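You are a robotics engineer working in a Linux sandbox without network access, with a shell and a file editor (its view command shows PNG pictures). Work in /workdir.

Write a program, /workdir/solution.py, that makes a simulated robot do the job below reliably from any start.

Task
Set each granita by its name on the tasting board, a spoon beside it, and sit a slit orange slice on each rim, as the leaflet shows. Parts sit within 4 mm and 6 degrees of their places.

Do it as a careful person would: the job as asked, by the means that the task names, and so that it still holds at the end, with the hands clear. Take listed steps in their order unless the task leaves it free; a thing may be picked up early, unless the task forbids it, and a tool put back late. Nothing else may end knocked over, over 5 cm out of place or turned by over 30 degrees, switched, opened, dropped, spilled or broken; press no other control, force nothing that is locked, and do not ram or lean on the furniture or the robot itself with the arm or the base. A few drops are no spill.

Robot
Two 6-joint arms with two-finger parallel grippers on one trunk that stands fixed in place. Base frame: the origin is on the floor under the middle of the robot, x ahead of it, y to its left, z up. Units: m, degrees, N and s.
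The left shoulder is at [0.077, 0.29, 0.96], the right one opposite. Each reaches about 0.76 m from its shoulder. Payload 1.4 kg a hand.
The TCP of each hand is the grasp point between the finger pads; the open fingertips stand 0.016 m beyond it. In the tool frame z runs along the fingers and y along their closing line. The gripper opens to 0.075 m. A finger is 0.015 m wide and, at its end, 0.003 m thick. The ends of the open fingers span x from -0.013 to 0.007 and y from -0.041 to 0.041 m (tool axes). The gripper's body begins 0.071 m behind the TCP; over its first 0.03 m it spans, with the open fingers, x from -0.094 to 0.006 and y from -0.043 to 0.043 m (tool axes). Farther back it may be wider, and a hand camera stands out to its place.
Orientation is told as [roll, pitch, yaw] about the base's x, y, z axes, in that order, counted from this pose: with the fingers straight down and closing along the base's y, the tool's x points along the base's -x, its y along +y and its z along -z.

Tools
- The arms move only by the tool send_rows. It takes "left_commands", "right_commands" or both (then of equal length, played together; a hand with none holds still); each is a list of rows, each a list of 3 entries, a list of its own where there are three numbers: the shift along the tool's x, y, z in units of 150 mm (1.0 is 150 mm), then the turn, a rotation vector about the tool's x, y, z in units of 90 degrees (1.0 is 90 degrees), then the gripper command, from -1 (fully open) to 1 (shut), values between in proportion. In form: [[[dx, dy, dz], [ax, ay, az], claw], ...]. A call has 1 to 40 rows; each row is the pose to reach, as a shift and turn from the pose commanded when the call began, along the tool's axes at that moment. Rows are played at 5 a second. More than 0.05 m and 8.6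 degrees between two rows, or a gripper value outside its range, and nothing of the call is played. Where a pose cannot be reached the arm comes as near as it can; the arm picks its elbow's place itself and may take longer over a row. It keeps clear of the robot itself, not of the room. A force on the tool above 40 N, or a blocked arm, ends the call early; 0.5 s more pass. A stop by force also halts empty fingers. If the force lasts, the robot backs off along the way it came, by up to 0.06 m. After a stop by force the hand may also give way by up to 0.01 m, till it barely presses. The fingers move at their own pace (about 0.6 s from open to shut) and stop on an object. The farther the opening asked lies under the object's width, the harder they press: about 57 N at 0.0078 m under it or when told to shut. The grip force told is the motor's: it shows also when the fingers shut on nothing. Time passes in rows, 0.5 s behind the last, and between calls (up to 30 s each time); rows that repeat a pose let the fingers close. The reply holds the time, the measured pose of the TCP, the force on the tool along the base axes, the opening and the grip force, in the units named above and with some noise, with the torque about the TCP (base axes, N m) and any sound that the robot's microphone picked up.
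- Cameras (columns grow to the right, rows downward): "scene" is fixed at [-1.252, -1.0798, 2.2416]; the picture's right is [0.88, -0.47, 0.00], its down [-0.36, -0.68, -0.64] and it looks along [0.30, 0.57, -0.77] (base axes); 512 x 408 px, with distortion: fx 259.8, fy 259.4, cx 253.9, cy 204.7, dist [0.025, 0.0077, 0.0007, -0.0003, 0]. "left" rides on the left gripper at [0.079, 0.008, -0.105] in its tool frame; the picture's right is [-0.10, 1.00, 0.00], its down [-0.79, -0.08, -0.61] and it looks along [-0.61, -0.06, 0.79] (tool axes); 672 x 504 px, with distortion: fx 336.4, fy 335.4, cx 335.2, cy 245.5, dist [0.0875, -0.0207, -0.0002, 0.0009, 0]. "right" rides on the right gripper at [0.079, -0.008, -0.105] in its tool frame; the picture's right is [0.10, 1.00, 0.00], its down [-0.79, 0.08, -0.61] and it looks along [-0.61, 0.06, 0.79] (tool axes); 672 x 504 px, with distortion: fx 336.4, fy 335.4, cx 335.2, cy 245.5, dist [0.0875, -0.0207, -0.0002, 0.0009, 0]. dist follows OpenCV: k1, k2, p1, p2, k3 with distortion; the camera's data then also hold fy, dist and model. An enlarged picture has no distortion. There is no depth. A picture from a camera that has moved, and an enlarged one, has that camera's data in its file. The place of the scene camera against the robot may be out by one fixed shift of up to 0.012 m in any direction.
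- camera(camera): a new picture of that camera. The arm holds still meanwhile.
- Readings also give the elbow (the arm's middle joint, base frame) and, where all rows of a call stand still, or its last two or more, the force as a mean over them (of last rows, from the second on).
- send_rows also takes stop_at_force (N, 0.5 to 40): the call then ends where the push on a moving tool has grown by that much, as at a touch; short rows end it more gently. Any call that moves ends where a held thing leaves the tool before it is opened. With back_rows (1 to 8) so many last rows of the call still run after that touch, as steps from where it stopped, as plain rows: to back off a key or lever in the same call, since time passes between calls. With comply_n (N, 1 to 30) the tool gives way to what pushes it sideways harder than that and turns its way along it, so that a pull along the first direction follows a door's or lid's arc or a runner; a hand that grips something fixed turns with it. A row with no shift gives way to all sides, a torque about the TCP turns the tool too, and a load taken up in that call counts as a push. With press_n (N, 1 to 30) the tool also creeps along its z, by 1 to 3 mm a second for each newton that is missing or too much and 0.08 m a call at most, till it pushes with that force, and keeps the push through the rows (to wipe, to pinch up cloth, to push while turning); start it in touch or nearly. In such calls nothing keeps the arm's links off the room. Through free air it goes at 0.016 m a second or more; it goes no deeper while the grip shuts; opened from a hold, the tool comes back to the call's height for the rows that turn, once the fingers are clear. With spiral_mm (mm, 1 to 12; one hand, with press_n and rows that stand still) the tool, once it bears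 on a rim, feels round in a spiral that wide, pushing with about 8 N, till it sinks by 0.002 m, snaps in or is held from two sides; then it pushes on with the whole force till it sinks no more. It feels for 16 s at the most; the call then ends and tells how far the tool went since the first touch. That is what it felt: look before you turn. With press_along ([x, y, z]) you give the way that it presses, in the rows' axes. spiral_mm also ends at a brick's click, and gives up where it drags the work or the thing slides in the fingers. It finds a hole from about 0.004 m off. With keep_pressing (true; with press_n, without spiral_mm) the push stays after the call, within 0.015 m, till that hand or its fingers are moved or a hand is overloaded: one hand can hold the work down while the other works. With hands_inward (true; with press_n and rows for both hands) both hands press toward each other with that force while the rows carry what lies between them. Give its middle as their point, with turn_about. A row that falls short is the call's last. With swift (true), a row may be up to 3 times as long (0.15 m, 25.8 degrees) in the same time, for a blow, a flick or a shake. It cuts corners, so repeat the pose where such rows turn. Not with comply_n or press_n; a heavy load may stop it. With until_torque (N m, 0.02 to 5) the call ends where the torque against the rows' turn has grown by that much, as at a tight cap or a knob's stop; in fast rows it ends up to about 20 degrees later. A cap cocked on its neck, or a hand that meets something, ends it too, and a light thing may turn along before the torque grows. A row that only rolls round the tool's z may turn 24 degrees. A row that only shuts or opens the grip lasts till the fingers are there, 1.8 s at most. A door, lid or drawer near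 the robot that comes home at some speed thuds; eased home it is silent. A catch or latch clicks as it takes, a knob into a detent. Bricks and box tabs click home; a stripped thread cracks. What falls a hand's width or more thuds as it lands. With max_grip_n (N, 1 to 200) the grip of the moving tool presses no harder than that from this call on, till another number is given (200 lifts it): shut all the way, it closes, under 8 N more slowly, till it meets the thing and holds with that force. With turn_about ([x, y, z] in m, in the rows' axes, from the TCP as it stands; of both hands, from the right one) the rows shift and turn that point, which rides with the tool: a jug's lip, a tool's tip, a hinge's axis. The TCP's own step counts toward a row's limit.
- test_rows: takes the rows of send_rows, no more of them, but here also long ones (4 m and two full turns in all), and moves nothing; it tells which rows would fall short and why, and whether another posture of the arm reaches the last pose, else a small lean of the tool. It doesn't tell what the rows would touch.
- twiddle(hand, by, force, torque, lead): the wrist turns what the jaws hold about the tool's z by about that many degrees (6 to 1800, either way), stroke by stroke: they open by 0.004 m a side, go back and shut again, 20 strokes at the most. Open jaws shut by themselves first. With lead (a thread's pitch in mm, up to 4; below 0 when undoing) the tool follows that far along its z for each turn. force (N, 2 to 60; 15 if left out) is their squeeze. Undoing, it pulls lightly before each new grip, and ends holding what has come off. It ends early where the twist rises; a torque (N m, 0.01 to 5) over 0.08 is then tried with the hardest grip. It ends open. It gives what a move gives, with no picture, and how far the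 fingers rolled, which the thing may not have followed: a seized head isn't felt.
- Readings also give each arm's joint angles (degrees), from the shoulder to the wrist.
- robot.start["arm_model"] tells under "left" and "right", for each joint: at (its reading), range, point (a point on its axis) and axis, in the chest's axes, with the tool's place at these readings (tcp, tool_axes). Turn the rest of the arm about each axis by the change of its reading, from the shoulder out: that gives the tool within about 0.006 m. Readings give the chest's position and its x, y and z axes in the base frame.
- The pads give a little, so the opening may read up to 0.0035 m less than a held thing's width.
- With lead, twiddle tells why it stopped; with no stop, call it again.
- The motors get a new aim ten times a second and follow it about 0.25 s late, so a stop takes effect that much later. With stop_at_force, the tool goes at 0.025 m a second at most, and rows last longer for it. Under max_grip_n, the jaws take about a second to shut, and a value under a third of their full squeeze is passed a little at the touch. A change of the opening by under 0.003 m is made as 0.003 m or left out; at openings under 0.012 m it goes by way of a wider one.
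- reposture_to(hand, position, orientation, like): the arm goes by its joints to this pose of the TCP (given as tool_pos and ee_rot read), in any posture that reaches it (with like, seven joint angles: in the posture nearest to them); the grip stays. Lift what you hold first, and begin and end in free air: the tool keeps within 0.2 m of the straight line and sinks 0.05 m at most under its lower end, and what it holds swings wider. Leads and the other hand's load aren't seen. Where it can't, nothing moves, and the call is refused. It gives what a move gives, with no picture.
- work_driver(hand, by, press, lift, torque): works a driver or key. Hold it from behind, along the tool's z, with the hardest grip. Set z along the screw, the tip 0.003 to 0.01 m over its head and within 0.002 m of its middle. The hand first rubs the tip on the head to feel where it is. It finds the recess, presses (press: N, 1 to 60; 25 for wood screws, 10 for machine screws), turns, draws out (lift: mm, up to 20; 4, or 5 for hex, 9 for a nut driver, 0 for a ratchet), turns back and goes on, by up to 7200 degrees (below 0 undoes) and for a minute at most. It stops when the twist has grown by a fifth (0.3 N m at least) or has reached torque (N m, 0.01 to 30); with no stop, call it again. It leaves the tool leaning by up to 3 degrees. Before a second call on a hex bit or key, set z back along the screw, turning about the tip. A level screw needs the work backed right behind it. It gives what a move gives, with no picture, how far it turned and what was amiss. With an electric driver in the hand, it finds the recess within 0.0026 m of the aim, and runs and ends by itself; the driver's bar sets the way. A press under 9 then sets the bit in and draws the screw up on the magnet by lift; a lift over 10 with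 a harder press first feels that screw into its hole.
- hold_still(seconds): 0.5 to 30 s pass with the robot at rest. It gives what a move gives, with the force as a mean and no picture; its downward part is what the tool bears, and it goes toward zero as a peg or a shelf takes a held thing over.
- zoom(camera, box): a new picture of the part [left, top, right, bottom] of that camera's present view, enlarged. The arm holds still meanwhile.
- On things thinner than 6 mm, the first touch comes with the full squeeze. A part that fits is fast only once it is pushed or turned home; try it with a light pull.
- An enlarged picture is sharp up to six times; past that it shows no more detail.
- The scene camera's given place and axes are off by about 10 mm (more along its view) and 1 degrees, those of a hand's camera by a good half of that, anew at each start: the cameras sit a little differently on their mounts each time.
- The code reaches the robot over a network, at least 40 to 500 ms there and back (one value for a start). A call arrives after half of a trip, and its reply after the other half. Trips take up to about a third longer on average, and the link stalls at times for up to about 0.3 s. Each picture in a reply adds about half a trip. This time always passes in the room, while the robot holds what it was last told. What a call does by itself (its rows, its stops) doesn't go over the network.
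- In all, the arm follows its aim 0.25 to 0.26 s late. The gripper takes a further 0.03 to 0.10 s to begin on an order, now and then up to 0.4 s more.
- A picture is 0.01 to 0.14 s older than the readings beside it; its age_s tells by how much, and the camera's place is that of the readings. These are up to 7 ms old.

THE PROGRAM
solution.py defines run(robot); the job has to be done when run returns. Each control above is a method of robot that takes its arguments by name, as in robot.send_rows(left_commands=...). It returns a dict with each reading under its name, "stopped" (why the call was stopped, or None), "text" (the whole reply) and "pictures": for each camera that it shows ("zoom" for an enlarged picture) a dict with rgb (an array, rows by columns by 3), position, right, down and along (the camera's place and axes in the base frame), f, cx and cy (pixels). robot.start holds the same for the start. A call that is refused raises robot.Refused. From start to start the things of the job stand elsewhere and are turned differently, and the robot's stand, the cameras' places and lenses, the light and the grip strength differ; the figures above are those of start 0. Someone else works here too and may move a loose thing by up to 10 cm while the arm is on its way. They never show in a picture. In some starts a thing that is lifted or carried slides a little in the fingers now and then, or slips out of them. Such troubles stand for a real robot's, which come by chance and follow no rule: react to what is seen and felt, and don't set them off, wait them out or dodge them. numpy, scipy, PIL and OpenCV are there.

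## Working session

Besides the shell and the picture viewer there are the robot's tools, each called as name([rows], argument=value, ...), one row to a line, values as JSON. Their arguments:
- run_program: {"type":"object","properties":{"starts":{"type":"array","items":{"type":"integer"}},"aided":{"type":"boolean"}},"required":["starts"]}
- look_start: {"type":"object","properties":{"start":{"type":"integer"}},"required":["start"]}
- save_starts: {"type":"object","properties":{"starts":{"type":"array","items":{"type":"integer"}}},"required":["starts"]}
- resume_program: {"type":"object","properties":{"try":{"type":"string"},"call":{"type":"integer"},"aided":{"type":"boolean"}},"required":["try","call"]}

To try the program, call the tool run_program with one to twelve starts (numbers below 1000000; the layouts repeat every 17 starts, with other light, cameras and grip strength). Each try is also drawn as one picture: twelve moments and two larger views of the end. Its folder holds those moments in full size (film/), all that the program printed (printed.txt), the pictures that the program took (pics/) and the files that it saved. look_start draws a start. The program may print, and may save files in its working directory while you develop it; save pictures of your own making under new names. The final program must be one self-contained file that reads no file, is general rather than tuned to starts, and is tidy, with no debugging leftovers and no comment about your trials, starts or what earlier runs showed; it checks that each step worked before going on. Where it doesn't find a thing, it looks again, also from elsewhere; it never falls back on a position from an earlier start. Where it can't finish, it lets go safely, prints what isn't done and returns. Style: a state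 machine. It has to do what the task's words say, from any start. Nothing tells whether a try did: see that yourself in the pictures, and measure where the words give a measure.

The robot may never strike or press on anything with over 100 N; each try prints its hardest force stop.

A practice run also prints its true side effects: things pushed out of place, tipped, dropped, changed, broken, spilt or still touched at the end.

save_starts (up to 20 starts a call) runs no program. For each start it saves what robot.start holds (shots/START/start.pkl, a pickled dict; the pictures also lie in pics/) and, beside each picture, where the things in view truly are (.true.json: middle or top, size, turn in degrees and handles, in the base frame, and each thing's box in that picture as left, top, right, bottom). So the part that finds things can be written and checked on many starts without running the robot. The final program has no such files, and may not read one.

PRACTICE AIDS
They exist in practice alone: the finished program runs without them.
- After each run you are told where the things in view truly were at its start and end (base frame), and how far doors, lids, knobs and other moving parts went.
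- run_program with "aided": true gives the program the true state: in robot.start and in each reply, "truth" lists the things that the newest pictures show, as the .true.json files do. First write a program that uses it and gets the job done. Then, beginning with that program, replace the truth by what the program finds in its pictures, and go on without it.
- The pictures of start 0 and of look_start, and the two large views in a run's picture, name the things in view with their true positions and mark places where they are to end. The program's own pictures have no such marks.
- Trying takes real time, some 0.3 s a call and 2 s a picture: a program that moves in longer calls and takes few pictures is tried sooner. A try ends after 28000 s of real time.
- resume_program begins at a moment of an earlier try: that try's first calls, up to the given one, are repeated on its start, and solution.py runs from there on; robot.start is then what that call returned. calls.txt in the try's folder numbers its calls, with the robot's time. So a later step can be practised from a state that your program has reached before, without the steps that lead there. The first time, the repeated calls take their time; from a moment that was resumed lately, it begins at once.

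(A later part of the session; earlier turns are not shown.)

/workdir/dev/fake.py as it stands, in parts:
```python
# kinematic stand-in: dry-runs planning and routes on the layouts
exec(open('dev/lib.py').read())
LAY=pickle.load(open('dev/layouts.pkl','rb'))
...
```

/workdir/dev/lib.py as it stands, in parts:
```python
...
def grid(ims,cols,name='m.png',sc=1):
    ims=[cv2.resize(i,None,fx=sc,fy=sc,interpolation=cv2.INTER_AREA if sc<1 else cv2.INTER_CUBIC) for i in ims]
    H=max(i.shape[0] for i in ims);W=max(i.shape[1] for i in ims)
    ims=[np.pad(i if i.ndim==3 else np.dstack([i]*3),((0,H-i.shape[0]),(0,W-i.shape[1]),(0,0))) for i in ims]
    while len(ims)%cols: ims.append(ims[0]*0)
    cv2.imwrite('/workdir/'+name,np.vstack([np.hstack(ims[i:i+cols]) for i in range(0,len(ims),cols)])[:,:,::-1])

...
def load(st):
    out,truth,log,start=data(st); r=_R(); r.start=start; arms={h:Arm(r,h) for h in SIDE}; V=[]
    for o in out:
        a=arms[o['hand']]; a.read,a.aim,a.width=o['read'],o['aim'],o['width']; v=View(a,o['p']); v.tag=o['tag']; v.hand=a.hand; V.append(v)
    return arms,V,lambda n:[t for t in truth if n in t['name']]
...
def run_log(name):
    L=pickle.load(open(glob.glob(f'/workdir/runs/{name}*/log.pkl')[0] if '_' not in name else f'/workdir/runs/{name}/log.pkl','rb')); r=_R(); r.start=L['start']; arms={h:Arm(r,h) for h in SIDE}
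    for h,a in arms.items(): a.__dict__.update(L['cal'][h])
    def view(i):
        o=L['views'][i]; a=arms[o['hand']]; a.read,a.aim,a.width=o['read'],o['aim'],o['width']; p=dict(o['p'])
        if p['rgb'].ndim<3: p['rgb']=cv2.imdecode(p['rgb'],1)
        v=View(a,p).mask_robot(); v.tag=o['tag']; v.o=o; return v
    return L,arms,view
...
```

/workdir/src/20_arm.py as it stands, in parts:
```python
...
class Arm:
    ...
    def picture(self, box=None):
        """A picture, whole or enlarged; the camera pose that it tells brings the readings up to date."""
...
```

run_program(starts=[0,1,2,3,4,5,6,7,8,10], aided=true)

```text
start 0: the program ran to its end; ended at 561 s after 259 calls; force stops 0; side effects: none; picture: runs/015_start0/film.png
truly, at the start (base frame, m): tasting board middle [0.637, -0.107, 0.759], turned -90.0 degrees; tasting spoon middle [0.468, -0.172, 0.768], turned 174.0 degrees; passion fruit granita middle [0.484, -0.437, 0.803], turned -123.0 degrees; slit orange slice middle [0.486, 0.105, 0.781], turned 74.0 degrees; tasting spoon middle [0.464, -0.212, 0.768], turned 174.0 degrees; raspberry granita middle [0.629, 0.365, 0.803], turned 86.0 degrees; slit orange slice middle [0.477, 0.07, 0.781], turned 74.0 degrees; tasting spoon middle [0.46, -0.251, 0.768], turned 174.0 degrees; mint granita middle [0.725, -0.45, 0.803], turned -148.0 degrees; slit orange slice middle [0.467, 0.036, 0.781], turned 74.0 degrees; tasting spoon middle [0.456, -0.291, 0.768], turned 174.0 degrees; coffee granita middle [0.602, 0.201, 0.803], turned -167.0 degrees; slit orange slice middle [0.457, 0.001, 0.781], turned 74.0 degrees; garnish rail middle [0.472, 0.054, 0.767], turned -106.0 degrees; spoon rest middle [0.462, -0.231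, 0.757], turned -96.0 degrees; orange slice middle [0.47, -0.732, 0.767], turned -90.0 degrees
truly, at the end (base frame, m): tasting board middle [0.637, -0.107, 0.759], turned -90.0 degrees; tasting spoon middle [0.468, -0.172, 0.768], turned 174.0 degrees; passion fruit granita middle [0.484, -0.437, 0.803], turned -123.0 degrees; slit orange slice middle [0.487, 0.103, 0.781], turned 164.0 degrees; tasting spoon middle [0.464, -0.212, 0.768], turned 174.0 degrees; raspberry granita middle [0.629, 0.365, 0.803], turned 86.0 degrees; slit orange slice middle [0.477, 0.069, 0.781], turned 164.0 degrees; tasting spoon middle [0.46, -0.251, 0.768], turned 174.0 degrees; mint granita middle [0.725, -0.45, 0.803], turned -148.0 degrees; slit orange slice middle [0.467, 0.035, 0.781], turned 164.0 degrees; tasting spoon middle [0.456, -0.291, 0.768], turned 174.0 degrees; coffee granita middle [0.602, 0.201, 0.803], turned -167.0 degrees; spoon rest middle [0.462, -0.231, 0.757], turned -96.0 degrees
truly, parts that move: gift box right inner wall turns from 90 (shut) to 0 (open) degrees: -0 at the start, -0 to -0 on the way, -0 at the end
edge 0 1
-111 29.4/0.9 29.4/1.1 29.4/1.7 29.4/1.4
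-146 29.5/0.9 29.5/1.1 29.5/1.2 29.5/0.9
-215 29.3/1.3 29.3/1.0 29.3/1.6 29.3/1.6
-180 29.5/1.1 29.5/1.2 29.5/1.1 29.5/0.7

start 1: the program ran to its end; ended at 593 s after 278 calls; force stops 0; side effects: flight slice2 broken; picture: runs/015_start1/film.png
truly, at the start (base frame, m): tasting board middle [0.469, -0.211, 0.759], turned -134.0 degrees; tasting spoon middle [0.296, -0.07, 0.756], turned 121.0 degrees; passion fruit granita middle [0.101, -0.496, 0.803], turned 172.0 degrees; slit orange slice middle [0.456, 0.036, 0.781], turned 32.0 degrees; tasting spoon middle [0.283, -0.15, 0.768], turned 136.0 degrees; raspberry granita middle [0.732, 0.011, 0.803], turned 74.0 degrees; slit orange slice middle [0.426, 0.016, 0.781], turned 32.0 degrees; tasting spoon middle [0.255, -0.179, 0.768], turned 136.0 degrees; slit orange slice middle [0.395, -0.003, 0.781], turned 32.0 degrees; tasting spoon middle [0.227, -0.208, 0.768], turned 136.0 degrees; coffee granita middle [0.67, 0.134, 0.803], turned 120.0 degrees; slit orange slice middle [0.365, -0.022, 0.781], turned 32.0 degrees; spoon rest middle [0.269, -0.165, 0.757], turned -134.0 degrees; garnish rail middle [0.412, 0.008, 0.767], turned -148.0 degrees; leaflet middle [0.605, -0.38, 0.883], turned -136.0 degrees
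truly, at the end (base frame, m): tasting board middle [0.469, -0.211, 0.759], turned -134.0 degrees; tasting spoon middle [0.296, -0.07, 0.756], turned 121.0 degrees; passion fruit granita middle [0.101, -0.496, 0.803], turned 172.0 degrees; slit orange slice middle [0.458, 0.034, 0.781], turned 120.0 degrees; tasting spoon middle [0.283, -0.15, 0.768], turned 136.0 degrees; raspberry granita middle [0.732, 0.011, 0.803], turned 74.0 degrees; slit orange slice middle [0.427, 0.015, 0.781], turned 114.0 degrees; mint granita middle [0.353, -0.558, 0.803], turned -172.0 degrees; tasting spoon middle [0.227, -0.208, 0.768], turned 136.0 degrees; coffee granita middle [0.67, 0.134, 0.803], turned 120.0 degrees; spoon rest middle [0.269, -0.165, 0.757], turned -134.0 degrees; leaflet middle [0.605, -0.38, 0.883], turned -136.0 degrees
edge 0 2
-99 27.0/3.6 27.0/2.9 27.0/3.6 27.0/3.6
-134 29.4/1.0 23.0/2.1 23.2/5.7 23.2/6.4
-63 29.2/1.1 29.2/1.6 29.2/1.1 29.2/1.4
-169 29.2/1.2 29.2/1.5 29.2/1.8 29.2/0.9

start 2: the program ran to its end; ended at 525 s after 255 calls; force stops 0; side effects: none; picture: runs/015_start2/film.png
truly, at the start (base frame, m): tasting board middle [0.629, -0.065, 0.759], turned -89.0 degrees; tasting spoon middle [0.436, -0.143, 0.76], turned -150.0 degrees; passion fruit granita middle [0.441, -0.434, 0.803], turned -144.0 degrees; slit orange slice middle [0.51, 0.158, 0.781], turned 87.0 degrees; tasting spoon middle [0.465, -0.203, 0.768], turned 179.0 degrees; raspberry granita middle [0.708, 0.282, 0.803], turned -126.0 degrees; slit orange slice middle [0.508, 0.122, 0.781], turned 87.0 degrees; tasting spoon middle [0.464, -0.243, 0.768], turned 179.0 degrees; mint granita middle [0.672, -0.492, 0.803], turned -120.0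 degrees; slit orange slice middle [0.507, 0.086, 0.781], turned 87.0 degrees; tasting spoon middle [0.463, -0.283, 0.768], turned 179.0 degrees; coffee granita middle [0.515, 0.349, 0.803], turned 162.0 degrees; slit orange slice middle [0.505, 0.05, 0.781], turned 87.0 degrees; garnish rail middle [0.508, 0.106, 0.767], turned -93.0 degrees; spoon rest middle [0.464, -0.223, 0.757], turned -91.0 degrees; orange slice middle [0.47, -0.733, 0.767], turned -90.0 degrees
truly, at the end (base frame, m): tasting board middle [0.629, -0.065, 0.759], turned -89.0 degrees; tasting spoon middle [0.436, -0.143, 0.76], turned -150.0 degrees; passion fruit granita middle [0.441, -0.434, 0.803], turned -144.0 degrees; slit orange slice middle [0.526, 0.154, 0.781], turned 176.0 degrees; tasting spoon middle [0.465, -0.203, 0.768], turned 179.0 degrees; raspberry granita middle [0.708, 0.282, 0.803], turned -126.0 degrees; slit orange slice middle [0.524, 0.119, 0.781], turned -5.0 degrees; tasting spoon middle [0.464, -0.243, 0.768], turned 179.0 degrees; mint granita middle [0.672, -0.492, 0.803], turned -120.0 degrees; slit orange slice middle [0.521, 0.088, 0.781], turned -4.0 degrees; tasting spoon middle [0.463, -0.283, 0.768], turned 179.0 degrees; coffee granita middle [0.515, 0.349, 0.803], turned 162.0 degrees; slit orange slice middle [0.519, 0.047, 0.781], turned 176.0 degrees; label middle [0.531, 0.575, 0.826], turned -90.0 degrees; spoon rest middle [0.464, -0.223, 0.757], turned -91.0 degrees
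truly, parts that move: gift box right inner wall turns from 90 (shut) to 0 (open) degrees: -0 at the start, -0 to -0 on the way, -0 at the end
edge 0 3
-191 27.0/6.0 26.6/5.9 26.6/5.2 26.6/5.3
-155 27.4/5.7 27.4/5.1 27.0/3.6 27.0/4.1
the right arm was stopped: stopped in row 4 (right hand): th
-226 0.0/8.9 0.0/9.2 0.0/9.4 0.0/9.3

start 3: the program ran to its end; ended at 601 s after 271 calls; force stops 0; side effects: none; picture: runs/015_start3/film.png
truly, at the start (base frame, m): tasting board middle [0.688, -0.113, 0.759], turned -87.0 degrees; tasting spoon middle [0.509, -0.145, 0.768], turned -170.0 degrees; passion fruit granita middle [0.485, -0.463, 0.803], turned -99.0 degrees; slit orange slice middle [0.486, 0.036, 0.781], turned 86.0 degrees; tasting spoon middle [0.515, -0.185, 0.768], turned -170.0 degrees; raspberry granita middle [0.656, 0.213, 0.803], turned -109.0 degrees; tasting spoon middle [0.522, -0.224, 0.768], turned -170.0 degrees; mint granita middle [0.712, -0.479, 0.803], turned -134.0 degrees; slit orange slice middle [0.482, -0.036, 0.781], turned 86.0 degrees; tasting spoon middle [0.559, -0.388, 0.754], turned -93.0 degrees; coffee granita middle [0.53, 0.223, 0.803], turned 63.0 degrees; slit orange slice middle [0.48, -0.072, 0.781], turned 86.0 degrees; garnish rail middle [0.483, -0.016, 0.767], turned -94.0 degrees; spoon rest middle [0.518, -0.204, 0.757], turned -80.0 degrees
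truly, at the end (base frame, m): tasting board middle [0.688, -0.113, 0.759], turned -87.0 degrees; tasting spoon middle [0.509, -0.145, 0.768], turned -170.0 degrees; passion fruit granita middle [0.485, -0.463, 0.803], turned -99.0 degrees; slit orange slice middle [0.502, 0.033, 0.781], turned -180.0 degrees; tasting spoon middle [0.515, -0.185, 0.768], turned -170.0 degrees; raspberry granita middle [0.736, 0.191, 0.803], turned -108.0 degrees; slit orange slice middle [0.502, -0.003, 0.781], turned 0.0 degrees; tasting spoon middle [0.522, -0.224, 0.768], turned -170.0 degrees; mint granita middle [0.712, -0.479, 0.803], turned -134.0 degrees; slit orange slice middle [0.502, -0.039, 0.781], turned -180.0 degrees; tasting spoon middle [0.559, -0.388, 0.754], turned -93.0 degrees; coffee granita middle [0.53, 0.223, 0.803], turned 63.0 degrees; slit orange slice middle [0.502, -0.062, 0.781], turned -180.0 degrees; label middle [0.58, 0.525, 0.826], turned -90.0 degrees
truly, parts that move: gift box right inner wall turns from 90 (shut) to 0 (open) degrees: -0 at the start, -0 to -0 on the way, -0 at the end; gift box right wall top turns from 90 (shut) to 0 (open) degrees: -0 at the start, -0 to -0 on the way, -0 at the end; gift box right front ear turns from 90 (shut) to 0 (open) degrees: -0 at the start, -0 to -0 on the way, -0 at the end
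edge 0 4
-51 LEFT 23.0/0.0 0.0/1.6 0.0/1.8 0.0/2.1
-88 0.0/45.5 0.0/45.6 0.0/45.7 0.0/45.3
-124 0.0/44.7 0.0/45.3 0.0/44.7 0.0/45.6
-159 0.0/6.9 0.0/6.7 0.0/6.6 0.0/6.7

start 4: the program ran to its end; ended at 376 s after 180 calls; force stops 0; side effects: none; picture: runs/015_start4/film.png
truly, at the start (base frame, m): tasting board middle [0.64, -0.105, 0.759], turned -90.0 degrees; tasting spoon middle [0.477, -0.155, 0.768], turned 169.0 degrees; passion fruit granita middle [0.47, -0.471, 0.803], turned -171.0 degrees; slit orange slice middle [0.472, 0.075, 0.781], turned 85.0 degrees; tasting spoon middle [0.469, -0.195, 0.768], turned 169.0 degrees; raspberry granita middle [0.615, 0.251, 0.803], turned -95.0 degrees; slit orange slice middle [0.469, 0.039, 0.781], turned 85.0 degrees; tasting spoon middle [0.462, -0.234, 0.768], turned 169.0 degrees; mint granita middle [0.69, -0.437, 0.803], turned 147.0 degrees; tasting spoon middle [0.455, -0.273, 0.768], turned 169.0 degrees; coffee granita middle [0.475, 0.252, 0.803], turned 73.0 degrees; slit orange slice middle [0.462, -0.033, 0.781], turned 85.0 degrees; garnish rail middle [0.467, 0.022, 0.767], turned -95.0 degrees; orange slice middle [0.47, -0.732, 0.767], turned -90.0 degrees; spoon rest middle [0.466, -0.214, 0.757], turned -101.0 degrees; orange slice middle [0.47, -0.797, 0.767], turned -50.0 degrees
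truly, at the end (base frame, m): tasting board middle [0.64, -0.105, 0.759], turned -90.0 degrees; tasting spoon middle [0.477, -0.155, 0.768], turned 169.0 degrees; passion fruit granita middle [0.47, -0.471, 0.803], turned -171.0 degrees; slit orange slice middle [0.472, 0.074, 0.781], turned 175.0 degrees; tasting spoon middle [0.469, -0.195, 0.768], turned 169.0 degrees; raspberry granita middle [0.615, 0.251, 0.803], turned -95.0 degrees; slit orange slice middle [0.469, 0.039, 0.781], turned -5.0 degrees; tasting spoon middle [0.462, -0.234, 0.768], turned 169.0 degrees; mint granita middle [0.69, -0.437, 0.803], turned 147.0 degrees; slit orange slice middle [0.466, 0.003, 0.781], turned -5.0 degrees; tasting spoon middle [0.455, -0.273, 0.768], turned 169.0 degrees; coffee granita middle [0.475, 0.252, 0.803], turned 73.0 degrees; spoon rest middle [0.466, -0.214, 0.757], turned -101.0 degrees
truly, parts that move: gift box right inner wall turns from 90 (shut) to 0 (open) degrees: -0 at the start, -0 to -0 on the way, -0 at the end
edge 30.5 2
-74 34.8/0.4 29.2/1.9 29.2/1.4 29.2/1.6 29.2/1.4
-181 35.2/0.0 29.2/0.9 29.2/1.1 29.2/0.6 29.2/1.3

start 5: the program ran to its end; ended at 536 s after 245 calls; force stops 0; side effects: none; picture: runs/015_start5/film.png
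truly, at the start (base frame, m): tasting board middle [0.643, -0.163, 0.759], turned -89.0 degrees; tasting spoon middle [0.454, -0.211, 0.768], turned -170.0 degrees; passion fruit granita middle [0.455, -0.469, 0.803], turned -58.0 degrees; slit orange slice middle [0.47, 0.013, 0.781], turned 106.0 degrees; tasting spoon middle [0.461, -0.251, 0.768], turned -170.0 degrees; raspberry granita middle [0.741, 0.226, 0.803], turned -13.0 degrees; slit orange slice middle [0.48, -0.022, 0.781], turned 106.0 degrees; tasting spoon middle [0.468, -0.29, 0.768], turned -170.0 degrees; mint granita middle [0.57, -0.481, 0.803], turned 166.0 degrees; slit orange slice middle [0.49, -0.056, 0.781], turned 106.0 degrees; tasting spoon middle [0.477, -0.348, 0.76], turned 162.0 degrees; coffee granita middle [0.6, 0.226, 0.803], turned -147.0 degrees; spoon rest middle [0.464, -0.27, 0.757], turned -80.0 degrees; garnish rail middle [0.485, -0.037, 0.767], turned -74.0 degrees
truly, at the end (base frame, m): tasting board middle [0.643, -0.163, 0.759], turned -89.0 degrees; tasting spoon middle [0.454, -0.211, 0.768], turned -170.0 degrees; passion fruit granita middle [0.455, -0.469, 0.803], turned -58.0 degrees; slit orange slice middle [0.472, 0.013, 0.781], turned -164.0 degrees; tasting spoon middle [0.461, -0.251, 0.768], turned -170.0 degrees; raspberry granita middle [0.741, 0.226, 0.803], turned -13.0 degrees; slit orange slice middle [0.481, -0.021, 0.781], turned -165.0 degrees; tasting spoon middle [0.468, -0.29, 0.768], turned -170.0 degrees; mint granita middle [0.57, -0.481, 0.803], turned 166.0 degrees; slit orange slice middle [0.49, -0.053, 0.781], turned -164.0 degrees; tasting spoon middle [0.477, -0.348, 0.76], turned 162.0 degrees; coffee granita middle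 [0.6, 0.226, 0.803], turned -147.0 degrees; slit orange slice middle [0.5, -0.09, 0.781], turned 16.0 degrees; label middle [0.531, 0.525, 0.826], turned -90.0 degrees; spoon rest middle [0.464, -0.27, 0.757], turned -80.0 degrees; label feeder middle [0.557, 0.525, 0.787], turned -90.0 degrees
truly, parts that move: gift box right inner wall turns from 90 (shut) to 0 (open) degrees: -0 at the start, -0 to -0 on the way, -0 at the end; gift box right wall top turns from 90 (shut) to 0 (open) degrees: -0 at the start, -0 to -0 on the way, -0 at the end
edge 30 1
-110 35.0/0.0 29.2/1.9 29.2/0.9 29.2/1.0 29.2/1.3
-179 34.7/0.0 LEFT 27.4/3.5 30.4/0.9 30.4/1.2 30.4/0.4
-75 32.5/0.1 LEFT 29.8/1.0 29.8/1.1 29.8/0.9 29.8/1.0
-145 34.7/0.1 29.1/1.5 29.1/2.0 29.1/1.8 29.1/1.2

start 6: the program ran to its end; ended at 510 s after 259 calls; force stops 0; side effects: none; picture: runs/015_start6/film.png
truly, at the start (base frame, m): tasting board middle [0.643, -0.071, 0.759], turned -89.0 degrees; tasting spoon middle [0.47, -0.101, 0.768], turned 176.0 degrees; passion fruit granita middle [0.456, -0.367, 0.803], turned -124.0 degrees; slit orange slice middle [0.52, 0.079, 0.781], turned 69.0 degrees; tasting spoon middle [0.467, -0.141, 0.768], turned 176.0 degrees; raspberry granita middle [0.686, 0.345, 0.803], turned 79.0 degrees; slit orange slice middle [0.507, 0.046, 0.781], turned 69.0 degrees; tasting spoon middle [0.465, -0.181, 0.768], turned 176.0 degrees; mint granita middle [0.575, -0.405, 0.803], turned -87.0 degrees; slit orange slice middle [0.495, 0.012, 0.781], turned 69.0 degrees; tasting spoon middle [0.426, -0.229, 0.762], turned -172.0 degrees; coffee granita middle [0.472, 0.264, 0.803], turned 19.0 degrees; slit orange slice middle [0.482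, -0.021, 0.781], turned 69.0 degrees; garnish rail middle [0.502, 0.03, 0.767], turned -111.0 degrees; spoon rest middle [0.466, -0.161, 0.757], turned -94.0 degrees; orange slice middle [0.47, -0.733, 0.767], turned -90.0 degrees
truly, at the end (base frame, m): tasting board middle [0.643, -0.071, 0.759], turned -89.0 degrees; tasting spoon middle [0.47, -0.101, 0.768], turned 176.0 degrees; passion fruit granita middle [0.456, -0.367, 0.803], turned -124.0 degrees; slit orange slice middle [0.52, 0.079, 0.781], turned -22.0 degrees; tasting spoon middle [0.467, -0.141, 0.768], turned 176.0 degrees; raspberry granita middle [0.686, 0.345, 0.803], turned 79.0 degrees; slit orange slice middle [0.507, 0.046, 0.781], turned 43.0 degrees; tasting spoon middle [0.465, -0.181, 0.768], turned 176.0 degrees; mint granita middle [0.575, -0.405, 0.803], turned -87.0 degrees; slit orange slice middle [0.494, 0.012, 0.781], turned -19.0 degrees; tasting spoon middle [0.426, -0.229, 0.762], turned -172.0 degrees; coffee granita middle [0.472, 0.264, 0.803], turned 19.0 degrees; slit orange slice middle [0.481, -0.021, 0.781], turned -35.0 degrees; label middle [0.531, 0.575, 0.826], turned -90.0 degrees
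truly, parts that move: gift box right inner wall turns from 90 (shut) to 0 (open) degrees: -0 at the start, -0 to -0 on the way, -0 at the end
face 0 2
-153 2.1/6.6 2.1/6.2 2.1/6.1 2.1/5.9
-52 1.5/29.3 1.5/29.3 1.5/29.1 1.5/29.2
-119 2.1/6.1 2.1/6.2 2.1/6.2 2.1/6.1
-85 1.7/26.8 1.7/26.7 1.7/27.2 1.7/26.1

start 7: the program ran to its end; ended at 549 s after 255 calls; force stops 0; side effects: none; picture: runs/015_start7/film.png
truly, at the start (base frame, m): tasting board middle [0.645, -0.056, 0.759], turned -90.0 degrees; tasting spoon middle [0.487, -0.043, 0.754], turned 174.0 degrees; passion fruit granita middle [0.523, -0.365, 0.803], turned -101.0 degrees; slit orange slice middle [0.446, 0.134, 0.781], turned 115.0 degrees; tasting spoon middle [0.475, -0.159, 0.768], turned 164.0 degrees; raspberry granita middle [0.759, 0.31, 0.803], turned 14.0 degrees; slit orange slice middle [0.462, 0.101, 0.781], turned 115.0 degrees; tasting spoon middle [0.464, -0.197, 0.768], turned 164.0 degrees; mint granita middle [0.767, -0.402, 0.803], turned -146.0 degrees; slit orange slice middle [0.477, 0.069, 0.781], turned 115.0 degrees; tasting spoon middle [0.453, -0.236, 0.768], turned 164.0 degrees; coffee granita middle [0.589, 0.284, 0.803], turned 133.0 degrees; slit orange slice middle [0.492, 0.036, 0.781], turned 115.0 degrees; spoon rest middle [0.469, -0.178, 0.757], turned -106.0 degrees; garnish rail middle [0.468, 0.087, 0.767], turned -65.0 degrees
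truly, at the end (base frame, m): tasting board middle [0.645, -0.056, 0.759], turned -90.0 degrees; tasting spoon middle [0.487, -0.043, 0.754], turned 174.0 degrees; passion fruit granita middle [0.523, -0.365, 0.803], turned -101.0 degrees; slit orange slice middle [0.446, 0.133, 0.781], turned -155.0 degrees; tasting spoon middle [0.475, -0.159, 0.768], turned 164.0 degrees; raspberry granita middle [0.759, 0.31, 0.803], turned 14.0 degrees; slit orange slice middle [0.461, 0.102, 0.781], turned -155.0 degrees; tasting spoon middle [0.464, -0.197, 0.768], turned 164.0 degrees; mint granita middle [0.767, -0.402, 0.803], turned -146.0 degrees; slit orange slice middle [0.476, 0.069, 0.781], turned 38.0 degrees; tasting spoon middle [0.453, -0.236, 0.768], turned 164.0 degrees; coffee granita middle [0.589, 0.284, 0.803], turned 133.0 degrees; slit orange slice middle [0.491, 0.035, 0.781], turned -49.0 degrees
truly, parts that move: gift box right inner wall turns from 90 (shut) to 0 (open) degrees: -0 at the start, -0 to -0 on the way, -0 at the end
face 0 5
-190 2.0/7.5 2.0/7.8 2.0/7.7 2.0/7.6
-158 2.0/7.9 2.0/7.8 2.0/8.3 2.0/7.6
-126 2.0/6.4 2.0/7.1 2.0/7.2 2.0/7.0
-95 2.0/7.2 2.0/7.4 2.0/7.0 2.0/7.6

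start 8: the program ran to its end; ended at 541 s after 261 calls; force stops 0; side effects: none; picture: runs/015_start8/film.png
truly, at the start (base frame, m): tasting board middle [0.648, -0.105, 0.759], turned -89.0 degrees; tasting spoon middle [0.469, -0.16, 0.768], turned 179.0 degrees; passion fruit granita middle [0.52, -0.45, 0.803], turned 9.0 degrees; slit orange slice middle [0.521, 0.097, 0.781], turned 54.0 degrees; tasting spoon middle [0.468, -0.2, 0.768], turned 179.0 degrees; raspberry granita middle [0.606, 0.283, 0.803], turned 49.0 degrees; slit orange slice middle [0.5, 0.068, 0.781], turned 54.0 degrees; tasting spoon middle [0.468, -0.24, 0.768], turned 179.0 degrees; mint granita middle [0.657, -0.427, 0.803], turned -83.0 degrees; slit orange slice middle [0.478, 0.039, 0.781], turned 54.0 degrees; tasting spoon middle [0.467, -0.279, 0.768], turned 179.0 degrees; coffee granita middle [0.46, 0.233, 0.803], turned 125.0 degrees; slit orange slice middle [0.457, 0.009, 0.781], turned 54.0 degrees; garnish rail middle [0.49, 0.054, 0.767], turned -126.0 degrees; spoon rest middle [0.468, -0.22, 0.757], turned -91.0 degrees; orange slice middle [0.47, -0.733, 0.767], turned -90.0 degrees
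truly, at the end (base frame, m): tasting board middle [0.648, -0.105, 0.759], turned -89.0 degrees; tasting spoon middle [0.469, -0.16, 0.768], turned 179.0 degrees; passion fruit granita middle [0.52, -0.45, 0.803], turned 9.0 degrees; slit orange slice middle [0.521, 0.097, 0.781], turned 144.0 degrees; tasting spoon middle [0.468, -0.2, 0.768], turned 179.0 degrees; raspberry granita middle [0.606, 0.283, 0.803], turned 49.0 degrees; slit orange slice middle [0.5, 0.069, 0.781], turned 112.0 degrees; tasting spoon middle [0.468, -0.24, 0.768], turned 179.0 degrees; mint granita middle [0.657, -0.427, 0.803], turned -83.0 degrees; slit orange slice middle [0.478, 0.039, 0.781], turned 144.0 degrees; tasting spoon middle [0.467, -0.279, 0.768], turned 179.0 degrees; coffee granita middle [0.46, 0.233, 0.803], turned 125.0 degrees; slit orange slice middle [0.455, 0.009, 0.781], turned -36.0 degrees; spoon rest middle [0.468, -0.22, 0.757], turned -91.0 degrees
truly, parts that move: gift box right inner wall turns from 90 (shut) to 0 (open) degrees: -0 at the start, -0 to -0 on the way, -0 at the end
face 2 3
-120 2.2/6.0 2.2/5.9 2.2/6.1 2.2/5.0
the left arm was stopped: stopped in row 6 (left hand): the 
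-176 2.6/1.8 2.6/1.4 2.6/1.7 2.6/1.6

start 10: the program ran to its end; ended at 564 s after 277 calls; force stops 0; side effects: flight slice3 broken; picture: runs/015_start10/film.png
truly, at the start (base frame, m): tasting board middle [0.692, 0.011, 0.759], turned -90.0 degrees; tasting spoon middle [0.507, -0.056, 0.758], turned 128.0 degrees; passion fruit granita middle [0.502, -0.44, 0.803], turned 50.0 degrees; slit orange slice middle [0.531, 0.145, 0.781], turned 66.0 degrees; tasting spoon middle [0.512, -0.125, 0.768], turned 171.0 degrees; raspberry granita middle [0.7, 0.361, 0.803], turned -96.0 degrees; slit orange slice middle [0.517, 0.112, 0.781], turned 66.0 degrees; tasting spoon middle [0.505, -0.164, 0.768], turned 171.0 degrees; mint granita middle [0.733, -0.311, 0.803], turned -7.0 degrees; tasting spoon middle [0.499, -0.204, 0.768], turned 171.0 degrees; coffee granita middle [0.6, 0.367, 0.803], turned 3.0 degrees; slit orange slice middle [0.488, 0.046, 0.781], turned 66.0 degrees; garnish rail middle [0.51, 0.097, 0.767], turned -114.0 degrees; orange slice middle [0.52, -0.683, 0.767], turned -90.0 degrees; spoon rest middle [0.508, -0.145, 0.757], turned -99.0 degrees; orange slice middle [0.52, -0.747, 0.767], turned -50.0 degrees
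truly, at the end (base frame, m): tasting board middle [0.692, 0.011, 0.759], turned -90.0 degrees; passion fruit granita middle [0.502, -0.44, 0.803], turned 50.0 degrees; slit orange slice middle [0.548, 0.138, 0.781], turned 152.0 degrees; tasting spoon middle [0.512, -0.125, 0.768], turned 171.0 degrees; raspberry granita middle [0.7, 0.361, 0.803], turned -96.0 degrees; slit orange slice middle [0.53, 0.105, 0.781], turned 152.0 degrees; tasting spoon middle [0.505, -0.164, 0.768], turned 171.0 degrees; mint granita middle [0.733, -0.311, 0.803], turned -7.0 degrees; slit orange slice middle [0.514, 0.074, 0.781], turned -29.0 degrees; tasting spoon middle [0.499, -0.204, 0.768], turned 171.0 degrees; coffee granita middle [0.6, 0.367, 0.803], turned 3.0 degrees; slit orange slice middle [0.496, 0.043, 0.781], turned -28.0 degrees
truly, parts that move: gift box right inner wall turns from 90 (shut) to 0 (open) degrees: -0 at the start, -0 to -0 on the way, -0 at the end; gift box right wall top turns from 90 (shut) to 0 (open) degrees: -0 at the start, -0 to -0 on the way, -0 at the end; gift box right outer wall turns from 90 (shut) to 0 (open) degrees: -0 at the start, -0 to -0 on the way, -0 at the end; gift box right back ear turns from 90 (shut) to 0 (open) degrees: 0 at the start, 0 to 0 on the way, 0 at the end
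edge 0 1.5
-134 29.7/1.2 29.7/0.5 24.1/5.8 24.1/5.2
-36 29.0/1.5 29.0/1.4 29.0/1.6 29.0/1.3
the right arm was stopped: stopped in row 5 (right hand): th
the right arm was stopped: stopped in row 4 (right hand): th
```

```bash
cd /workdir; for s in 3 10 0; do echo == $s; awk '/known/{f=1} f' runs/015_start$s/log.txt | cut -c1-170 | head -$([ $s = 0 ] && echo 26 || echo 44); done
```

```text
== 3
    known {'glass': 4, 'rail': 1, 'rest': 1, 'spoon': 4, 'slice': 4} cpu34
   inspect slice [38, 39] m0.68 s0.90 [ 0.1  0.5 -0.6 -1.6  1.3 -0.3] [ -51.4 -205.6   13.4] yaw-96.3 tilt89.4 roll0.1 | true [ -51.8 -205.6   13. ] y173 t90
      ~ xrun [-0.5 -1.1 -0.3] > [-0.7 -0.1 -0.4] [0.3 0.  0.1] 1
   xrun slice [40] m0.64 s0.94 [-0.6 -0.4  0.4  0.  -0.  -0. ] [ -51.1 -206.3   12.9] yaw83.7 tilt90.6 roll-0.1 | true [ -51.8 -205.6   13. ] y173 t90
      ~ xrun [-1.3 -1.1 -0.6] > [ 0.3  0.3 -0.2] [-0.2 -0.  -0.3] 2
      ~ xrun [0.5 0.3 0.4] > [0.5 0.3 0.4] [ 0.  -0.1 -0.3] 0
   MOVED garnish rail [10. -2.  0.]
      ~ xrun [ 0.5  2.2 -2.7] > [0.6 1.3 0.3] [-0.1  0.  -0.1] 1
   xrun slice [43] m0.11 s0.73 [-0.6 -0.4 -0.  -0.   0.  -0. ] [ -52.8 -205.5   21.4] yaw83.6 tilt90.5 roll-0.2 | true [ -62.7 -203.    13. ] y-174 t94
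      ~ xrun [-0.1  0.3 -0.1] > [-0.1  0.3 -0.1] [ 0.2  0.2 -0.1] 0
      ~ let_go [-0.1 -0.8 -0.7] > [-0.2 -0.2 -0.3] [ 0.1 -0.  -0.2] 2
      ~ let_go [ 1.7 -0.9  0.4] > [0.1 0.5 0.3] [ 0.3 -0.4  0.4] 2
   inspect slice [45, 46] m0.28 s0.82 [-3.  -1.8 -5.1 -0.9 12.4  0. ] [ -56.9 -208.    11.7] yaw96.1 tilt89.7 roll-0.1 | true [ -62.7 -203.    13. ] y-174 t94
   inspect slice [45, 46, 47] m0.26 s0.87 [-3.2 -1.8 -4.9 -1.  12.3  0. ] [ -56.7 -208.2   11.7] yaw96.0 tilt89.6 roll-0.1 | true [ -62.7 -203.    13. ] y-174 t94
   inspect slice [48, 49] m0.30 s1.00 [ 3.7  4.7 -0.7 -1.3  6.2  3.8] [ -87.8 -204.9   18.5] yaw-90.8 tilt89.1 roll4.2 | true [ -86.  -188.8   13. ] y-93 t90
   inspect slice [48, 49, 50] m0.28 s0.91 [ 4.  -1.8 -1.1 -1.   6.6  0.2] [ -87.4 -205.4   12. ] yaw-90.4 tilt89.6 roll0.7 | true [ -86.  -188.8   13. ] y-93 t90
      ~ xrun [-1.8 -2.2 -2.9] > [ 1.1  0.1 -1.5] [0.2 0.3 0. ] 3
   xrun slice [51] m0.18 s1.00 [-2.2 -0.4 -1.6  0.   0.  -0. ] [ -89.8 -203.2   13.3] yaw83.0 tilt89.3 roll-0.5 | true [ -86.  -188.8   13. ] y-93 t90
      ~ xrun [-0.8  0.8  0.7] > [-0.8  0.8  0.7] [-0.1  0.4  0.2] 0
      ~ xrun [ 0.9 -0.2 -1.2] > [-0.8  0.5 -0.5] [-0.4  0.6 -0.1] 4
   MOVED garnish rail [2. 0. 0.]
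   grip w0.0 f45.5
      ~ xrun [-0.1  1.1  0.7] > [-0.1  1.1  0.7] [ 0.3 -0.2 -0. ] 0
   xrun slice [54] m0.17 s0.77 [ 0.4 -1.9  0.8  0.   0.  -0. ] [ -88.2 -201.    20.6] yaw83.0 tilt89.7 roll-0.3 | true [ -84.9 -186.8   13. ] y-92 t90
      ~ xrun [ 0.8 -1.  -1.4] > [ 0.8 -1.  -1.4] [ 0.  -0.1 -0.1] 0
   MOVED garnish rail [2. 0. 0.]
      ~ let_go [-1.7 -1.6 -3.1] > [-0.6 -0.7 -2. ] [-0.1 -0.1 -0.3] 1
      ~ let_go [-0.7 -0.3 -1. ] > [-0.7 -0.3 -1. ] [-0.3 -0.3 -0.1] 0
   inspect slice [56, 57] m0.29 s0.88 [-1.4  2.9  5.5 -6.2  6.1 -0.3] [ -82.7 -203.3   16.7] yaw89.1 tilt83.2 roll-1.2 | true [ -83.8 -184.9   13. ] y89 t90
   inspect slice [56, 57, 58] m0.28 s0.89 [ 1.   0.4  4.9 -6.   6.9  2.5] [ -83.  -200.9   14.2] yaw90.0 tilt83.3 roll1.6 | true [ -83.8 -184.9   13. ] y89 t90
   inspect slice [59, 60] m0.35 s0.84 [ 2.3 -1.2 -1.4 -0.8  6.5  0.1] [-122.6 -199.6   11.9] yaw-89.9 tilt89.6 roll0.6 | true [-121.8 -183.9   13. ] y-91 t90
   inspect slice [59, 60, 61] m0.27 s0.89 [ 2.3 -1.7 -1.7 -0.4  7.   0.1] [-122.4 -199.7   11.4] yaw-89.4 tilt89.9 roll0.6 | true [-121.8 -183.9   13. ] y-91 t90
      ~ xrun [-2.9 -0.2 -3.4] > [ 1.3 -0.2 -1.2] [ 0.2 -0.5  0.1] 2
   xrun slice [62] m0.17 s1.00 [-1.8 -1.4 -1.   0.   0.   0. ] [-125.  -198.9   11.7] yaw83.6 tilt89.6 roll-0.5 | true [-121.8 -183.9   13. ] y-91 t90
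      ~ xrun [ 0.5 -0.1  0.6] > [ 0.5 -0.1  0.6] [-0.3 -0.3  0.8] 0
      ~ xrun [ 1.5 -1.1 -0.3] > [-0.6  0.5 -0.3] [ 0.2 -0.4  0.1] 3
   grip w0.0 f44.7
      ~ xrun [-1.7 -0.2 -2.1] > [-0.1 -0.5 -0.2] [-0.  -0.3 -0.3] 1
   xrun slice [65] m0.17 s0.73 [-0.9 -0.8 -0.1  0.   0.  -0. ] [-123.5 -198.3   20. ] yaw83.3 tilt89.6 roll-0.2 | true [-119.8 -185.    13. ] y89 t90
      ~ xrun [1.5 2.4 1.4] > [ 1.1 -0.1  0.6] [-0.2  0.  -0.4] 3
   MOVED garnish rail [3. 0. 0.]
      ~ let_go [-0.4 -3.3 -0.7] > [-0.3  0.2 -1. ] [-0.2  0.4  0.5] 2
      ~ let_go [-2.7 -0.1 -1.4] > [-1.4 -0.  -0.1] [ 0.1 -0.   0.3] 2
   inspect slice [67, 68] m0.39 s0.81 [ 0.3 -1.2  3.8 -1.4  4.9 -0. ] [-120.  -197.3   11.9] yaw88.5 tilt88.3 roll-0.6 | true [-119.7 -182.    13. ] y-92 t90
== 10
    known {'glass': 4, 'rail': 1, 'rest': 1, 'spoon': 4, 'slice': 4} cpu34
   inspect slice [44, 45] m0.59 s0.94 [-0.2  0.6 -0.2 -1.5  1.3 -1.9] [-133.6 -160.6   11.2] yaw-115.1 tilt91.3 roll0.1 | true [-134. -161.   13.] y156 t90
      ~ xrun [-0.1  2.2 -0.2] > [-0.8  0.5 -0.5] [ 0.  -0.1  0.1] 2
   xrun slice [46] m0.53 s0.94 [ 1.3  0.2 -0.2 -0.   0.  -0. ] [-133.2 -159.3   11.4] yaw64.9 tilt88.7 roll-0.1 | true [-134. -161.   13.] y156 t90
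      ~ xrun [-0.6  1.  -0.1] > [-0.6  0.6 -0.4] [0.2 0.  0. ] 6
      ~ xrun [0.3 0.5 0.1] > [0.3 0.5 0.1] [-0.1 -0.   0.2] 0
   grip w29.7 f1.2
      ~ xrun [ 0.1  0.5 -2.7] > [-1.4 -1.1 -1.7] [ 0.   0.2 -0.2] 1
   xrun slice [49] m0.34 s0.66 [-0.  -1.  -0.1  0.   0.   0. ] [-132.5 -161.9   16.5] yaw64.7 tilt88.6 roll-0.2 | true [-133. -162.   18.] y-118 t90
      ~ xrun [-0.4  0.3  1.4] > [-0.4  0.3  1.4] [ 0.   0.2 -0. ] 0
      ~ let_go [-0.7 -3.4 -0.7] > [ 0.5 -0.4 -0.5] [0.1 0.2 0.1] 3
      ~ let_go [-0.7  0.4 -0.6] > [-0.7  0.4 -0.6] [ 0.1  0.1 -0. ] 0
   inspect slice [51, 52] m0.51 s0.95 [ 0.2 -0.9  0.1 -1.5 -0.9 -3.2] [-133.4 -160.5   10.3] yaw63.8 tilt87.1 roll-3.3 | true [-134. -160.   13.] y-114 t90
   inspect slice [53, 54] m0.54 s1.00 [ 0.2  2.8  2.1 -2.4  0.3 -0.1] [ -36.3 -203.7   15.7] yaw-115.5 tilt90.3 roll0.1 | true [ -35. -204.   13.] y-114 t90
      ~ xrun [-1.8  2.7 -0.6] > [ 0.8 -0.7 -0.3] [ 0.2 -0.3 -0. ] 2
   xrun slice [55] m0.46 s1.00 [-1.1 -2.8 -0.7 -0.   0.   0. ] [ -37.4 -204.5   12.9] yaw64.6 tilt89.7 roll-0.1 | true [ -35. -204.   13.] y-114 t90
      ~ xrun [ 0.4 -0.7  0.2] > [ 0.4 -0.7  0.2] [-0.  -0.3  0. ] 0
      ~ xrun [-0.5  0.4  0.2] > [-0.5  0.4  0.2] [-0.  -0.2  0.1] 0
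   grip w29.0 f1.5
      ~ xrun [-0.7 -0.7 -3.5] > [-0.6  0.3 -0.5] [0.1 0.1 0.1] 1
   xrun slice [58] m0.42 s0.73 [-1.3 -1.  -1.1 -0.   0.   0. ] [ -38.1 -204.9   22.2] yaw64.7 tilt89.7 roll-0.2 | true [ -34. -204.   22.] y-118 t91
      ~ xrun [-0.9 -0.4 -0.2] > [-0.9 -0.4 -0.2] [-0.3  0.4  0.1] 0
      ~ let_go [-1.9  1.2 -1.9] > [-0.1  0.2 -0.6] [-0.  -0.2  0.2] 3
      ~ let_go [ 3.2 -1.4  0.8] > [ 1.  -0.1  1.2] [-0.2  0.  -0.4] 4
   inspect slice [60, 61] m0.55 s1.00 [ 0.9 -0.   1.1  0.1  0.6  0.4] [ -34.9 -203.4   15.7] yaw65.1 tilt89.8 roll0.3 | true [ -34. -204.   13.] y-114 t90
   inspect slice [62, 63] m0.58 s0.97 [ 1.2  2.7  1.7 -6.9  2.1 -0.8] [-102.8 -175.7   14. ] yaw-114.3 tilt86.0 roll1.0 | true [-101. -175.   13.] y-114 t90
      ~ xrun [-1.3  2.3 -2.1] > [ 0.6 -0.7 -2. ] [-0.1 -0.5 -0.3] 3
   xrun slice [64] m0.52 s0.96 [ 0.2 -1.6  1.2 -0.1  0.   0. ] [-101.7 -175.9   12.4] yaw65.7 tilt94.0 roll-1.0 | true [-101. -175.   13.] y-114 t90
      ~ xrun [-0.4  1.5  0.3] > [ 0.2  0.5 -0.4] [-0.1  0.1  0. ] 1
      ~ xrun [-1.2 -0.3 -1.2] > [-0.8  0.3 -0.6] [ 0.6  1.  -0.3] 3
   MOVED garnish rail [ 5. -2.  0.]
   grip w5.6 f5.5
   MOVED garnish rail [ 5. -3.  0.]
      ~ let_go [-0.1 -0.7 -1.7] > [-0.1 -0.7 -1.7] [-0.1 -0.3 -0.2] 0
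      ~ let_go [-0.8 -1.  -0.9] > [-0.1  0.5 -0.2] [-0.1  0.   0.1] 3
   inspect slice [67, 68] m0.28 s0.83 [-4.5  0.1  1.7 -3.1 -4.7  1. ] [ -67.  -184.9   12.9] yaw-118.9 tilt88.5 roll-0.5 | true [ -64. -181.   13.] y-120 t90
   inspect slice [67, 68, 69] m0.57 s0.92 [-8.1  1.   1.4 -4.3 -5.4  1.7] [ -65.3 -181.7   13.9] yaw-119.6 tilt87.3 roll0.1 | true [ -64. -181.   13.] y-120 t90
      ~ xrun [-1.  -1.9 -1.4] > [2.  5.  5.4] [ 0.1 -0.8  0.1] 7
   xrun slice [70] m0.58 s0.51 [ 0.4  2.1  0.1 -0.   0.  -0. ] [ -65.5 -182.    15.9] yaw-119.6 tilt87.3 roll0.1 | true [ -64. -181.   13.] y-120 t90
      ~ xrun [-2.3 -3.  -1.8] > [1.1 4.2 4.5] [ 0.1  0.4 -0.5] 7
      ~ xrun [ 0.8 -0.2  0.7] > [ 0.8 -0.2  0.7] [-0.1  0.2 -0.2] 0
   grip w29.0 f1.3
      ~ xrun [ 2.6 -0.3  8.9] > [-0.2  1.6  2.6] [ 0.4 -0.1  0.1] 3
   xrun slice [73] m0.66 s0.31 [-2.4  1.9  0.2  0.   0.   0. ] [ -65.8 -179.7   26.3] yaw-119.4 tilt86.9 roll0.2 | true [ -64. -179.   25.] y101 t91
== 0
    known {'glass': 4, 'rail': 1, 'rest': 1, 'spoon': 4, 'slice': 4} cpu33
   inspect slice [40, 41] m0.64 s1.00 [ 0.1  0.6  0.7  0.6 -2.2 -0.7] [-110.8 -179.    13.2] yaw-107.0 tilt89.9 roll-0.1 | true [-108. -180.   13.] y164 t90
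      ~ xrun [-1.1  1.4 -1. ] > [-0.2 -0.5 -1.1] [ 0.2 -0.2 -0.2] 2
   xrun slice [42] m0.55 s1.00 [-0.1 -2.   0.7 -0.   0.  -0. ] [-110.1 -179.3   11.2] yaw73.0 tilt90.1 roll0.1 | true [-108. -180.   13.] y164 t90
      ~ xrun [-0.8  3.2 -0.3] > [ 1.3 -0.1 -0.4] [ 0.2 -0.3  0.1] 2
      ~ xrun [ 0.1  1.6 -0.2] > [ 0.1 -0.2 -0.4] [ 0.1 -0.1 -0. ] 3
   grip w29.4 f0.9
      ~ xrun [-1.5 -1.6 -1.8] > [-0.4  0.4 -0.5] [0.1 0.  0.1] 2
   xrun slice [45] m0.43 s0.75 [ 0.5 -0.8 -0.5  0.   0.  -0. ] [-111.5 -178.7   19.9] yaw73.1 tilt90.2 roll0.0 | true [-108. -180.   21.] y113 t91
      ~ xrun [-1.  -0.7  0.9] > [-1.  -0.7  0.9] [-0.  0. -0.] 0
      ~ let_go [-2.5  1.1 -1.4] > [-0.6  0.1 -0.7] [ 0.  -0.3  0.2] 2
      ~ let_go [-0.6  0.3 -0.2] > [-0.6  0.3 -0.2] [ 0. -0. -0.] 0
   inspect slice [47, 48] m0.61 s1.00 [-0.2 -0.2  1.4  1.1  0.   0.2] [-109.5 -179.5   13. ] yaw73.0 tilt91.2 roll0.3 | true [-107. -180.   13.] y-106 t90
   inspect slice [49, 50] m0.64 s0.92 [ 0.2  0.7  1.4 -0.7 -1.6 -1. ] [-145.9 -168.5   13. ] yaw-106.9 tilt89.4 roll-0.3 | true [-143. -170.   13.] y74 t90
      ~ xrun [-0.4  1.  -0.7] > [ 0.1 -0.5 -1.1] [ 0.3 -0.2 -0. ] 1
   xrun slice [51] m0.64 s0.87 [-0.  -1.9  1.1 -0.   0.  -0. ] [-144.9 -168.9   11.2] yaw73.1 tilt90.6 roll0.3 | true [-143. -170.   13.] y74 t90
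      ~ xrun [-1.7  0.6 -0.8] > [-0.4 -0.4 -1.1] [-0.  -0.1 -0.2] 1
      ~ xrun [-1.3  0.8 -0.5] > [ 0.1 -0.7 -0.3] [ 0.4 -0.1  0. ] 1
   grip w29.5 f0.9
      ~ xrun [-1.6 -1.1 -2. ] > [-1.3 -0.4 -0.9] [-0.1 -0.2 -0. ] 1
   xrun slice [54] m0.49 s0.68 [ 0.5 -0.5  0.3 -0.   0.   0. ] [-145.1 -169.4   19.6] yaw73.0 tilt90.6 roll0.6 | true [-140. -170.   21.] y-130 t91
      ~ xrun [-1.1  1.1 -0.5] > [-1.1  1.1 -0.5] [ 0.  -0.2  0. ] 0
      ~ let_go [-1.2  0.9 -2. ] > [-0.3  0.7 -1.2] [-0.1 -0.2  0.2] 1
      ~ let_go [-1.3  1.4 -0. ] > [-0.1  0.8  1.3] [-0.1 -0.2 -0. ] 5
   inspect slice [56, 57] m0.66 s0.93 [-0.3  0.5  0.3  1.1  0.1 -0.4] [-145.7 -168.9   13.5] yaw73.2 tilt91.7 roll-0.1 | true [-142. -170.   13.] y-106 t90
   inspect slice [58, 59] m0.62 s0.97 [-0.4  0.6  1.2 -2.4  0.7 -1.2] [-214.7 -149.1   14.3] yaw-106.7 tilt88.5 roll-0.2 | true [-212. -151.   13.] y74 t90
```

```bash
cd /workdir && python3 - <<'E'
exec(open('dev/lib.py').read())
ims=[]
for r,idx in (('0',(43,44,45)),('3',(41,42)),('10',(65,66)),('7',(43,44))):
    L,arms,view=run_log('015_start'+r)
    for i in idx:
        v=view(i); im=np.ascontiguousarray(v.picture['rgb'][::-1,::-1]); cv2.putText(im,f'{r}:{i} w{v.width*1000:.1f}',(5,26),0,1,(0,255,255),2); ims.append(im)
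grid(ims,3,sc=.6)
E
grep -B3 "grip w" runs/015_start7/log.txt | grep "~" | cut -c1-120; python3 -c "
import json,glob
for t in json.load(open(glob.glob('/workdir/shots/0/pics/*scene.true.json')[0]))['things'][:5]: print(t)" 2>&1 | cut -c1-300
```

```text
      ~ xrun [ 0.3 -0.4  0.2] > [ 0.3 -0.4  0.2] [-0.  -0.2 -0.1] 0
      ~ xrun [-0.2 -0.2 -0.2] > [-0.2 -0.2 -0.2] [ 0.   0.2 -0. ] 0
      ~ xrun [ 0.  -1.   0.2] > [0.8 0.2 0.2] [-0.  -0.2  0.1] 1
      ~ xrun [-0.6  0.8 -0.6] > [0.2 0.4 0.5] [ 0.2 -0.1  0.1] 5
      ~ xrun [-0.8 -0.1 -1.7] > [-0.8 -0.1 -1.7] [0.2 0.3 0. ] 0
      ~ xrun [ 0.9 -0.9  0.5] > [-0.2  0.2 -1.1] [-0.4  0.3  0.1] 7
      ~ xrun [-3.7 -0.8 -0.7] > [-1.1  0.2 -0.7] [ 0.1 -0.1  0.1] 3
      ~ xrun [1.1 0.5 5.1] > [-0.5 -0.5 -0.6] [-0.2 -0.2  0.3] 2
{'name': 'tasting board', 'centre': [0.637, -0.107, 0.759], 'size': [0.49, 0.15, 0.018], 'yaw': -90.0, 'tilt': 0, 'foot_top_z': [0.75, 0.768], 'box': [366, 139, 415, 178]}
{'name': 'tasting spoon', 'centre': [0.468, -0.172, 0.768], 'size': [0.118, 0.025, 0.01], 'yaw': 174.0, 'tilt': 2, 'foot_top_z': [0.761, 0.775]}
{'name': 'passion fruit granita', 'centre': [0.484, -0.437, 0.803], 'size': [0.076, 0.076, 0.107], 'yaw': -123.0, 'tilt': 0, 'foot_top_z': [0.75, 0.857], 'box': [409, 178, 424, 191]}
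{'name': 'slit orange slice', 'centre': [0.486, 0.105, 0.781], 'size': [0.032, 0.032, 0.003], 'yaw': 74.0, 'tilt': 90, 'foot_top_z': [0.765, 0.797]}
{'name': 'tasting spoon', 'centre': [0.464, -0.212, 0.768], 'size': [0.118, 0.025, 0.01], 'yaw': 174.0, 'tilt': 2, 'foot_top_z': [0.761, 0.775]}
```

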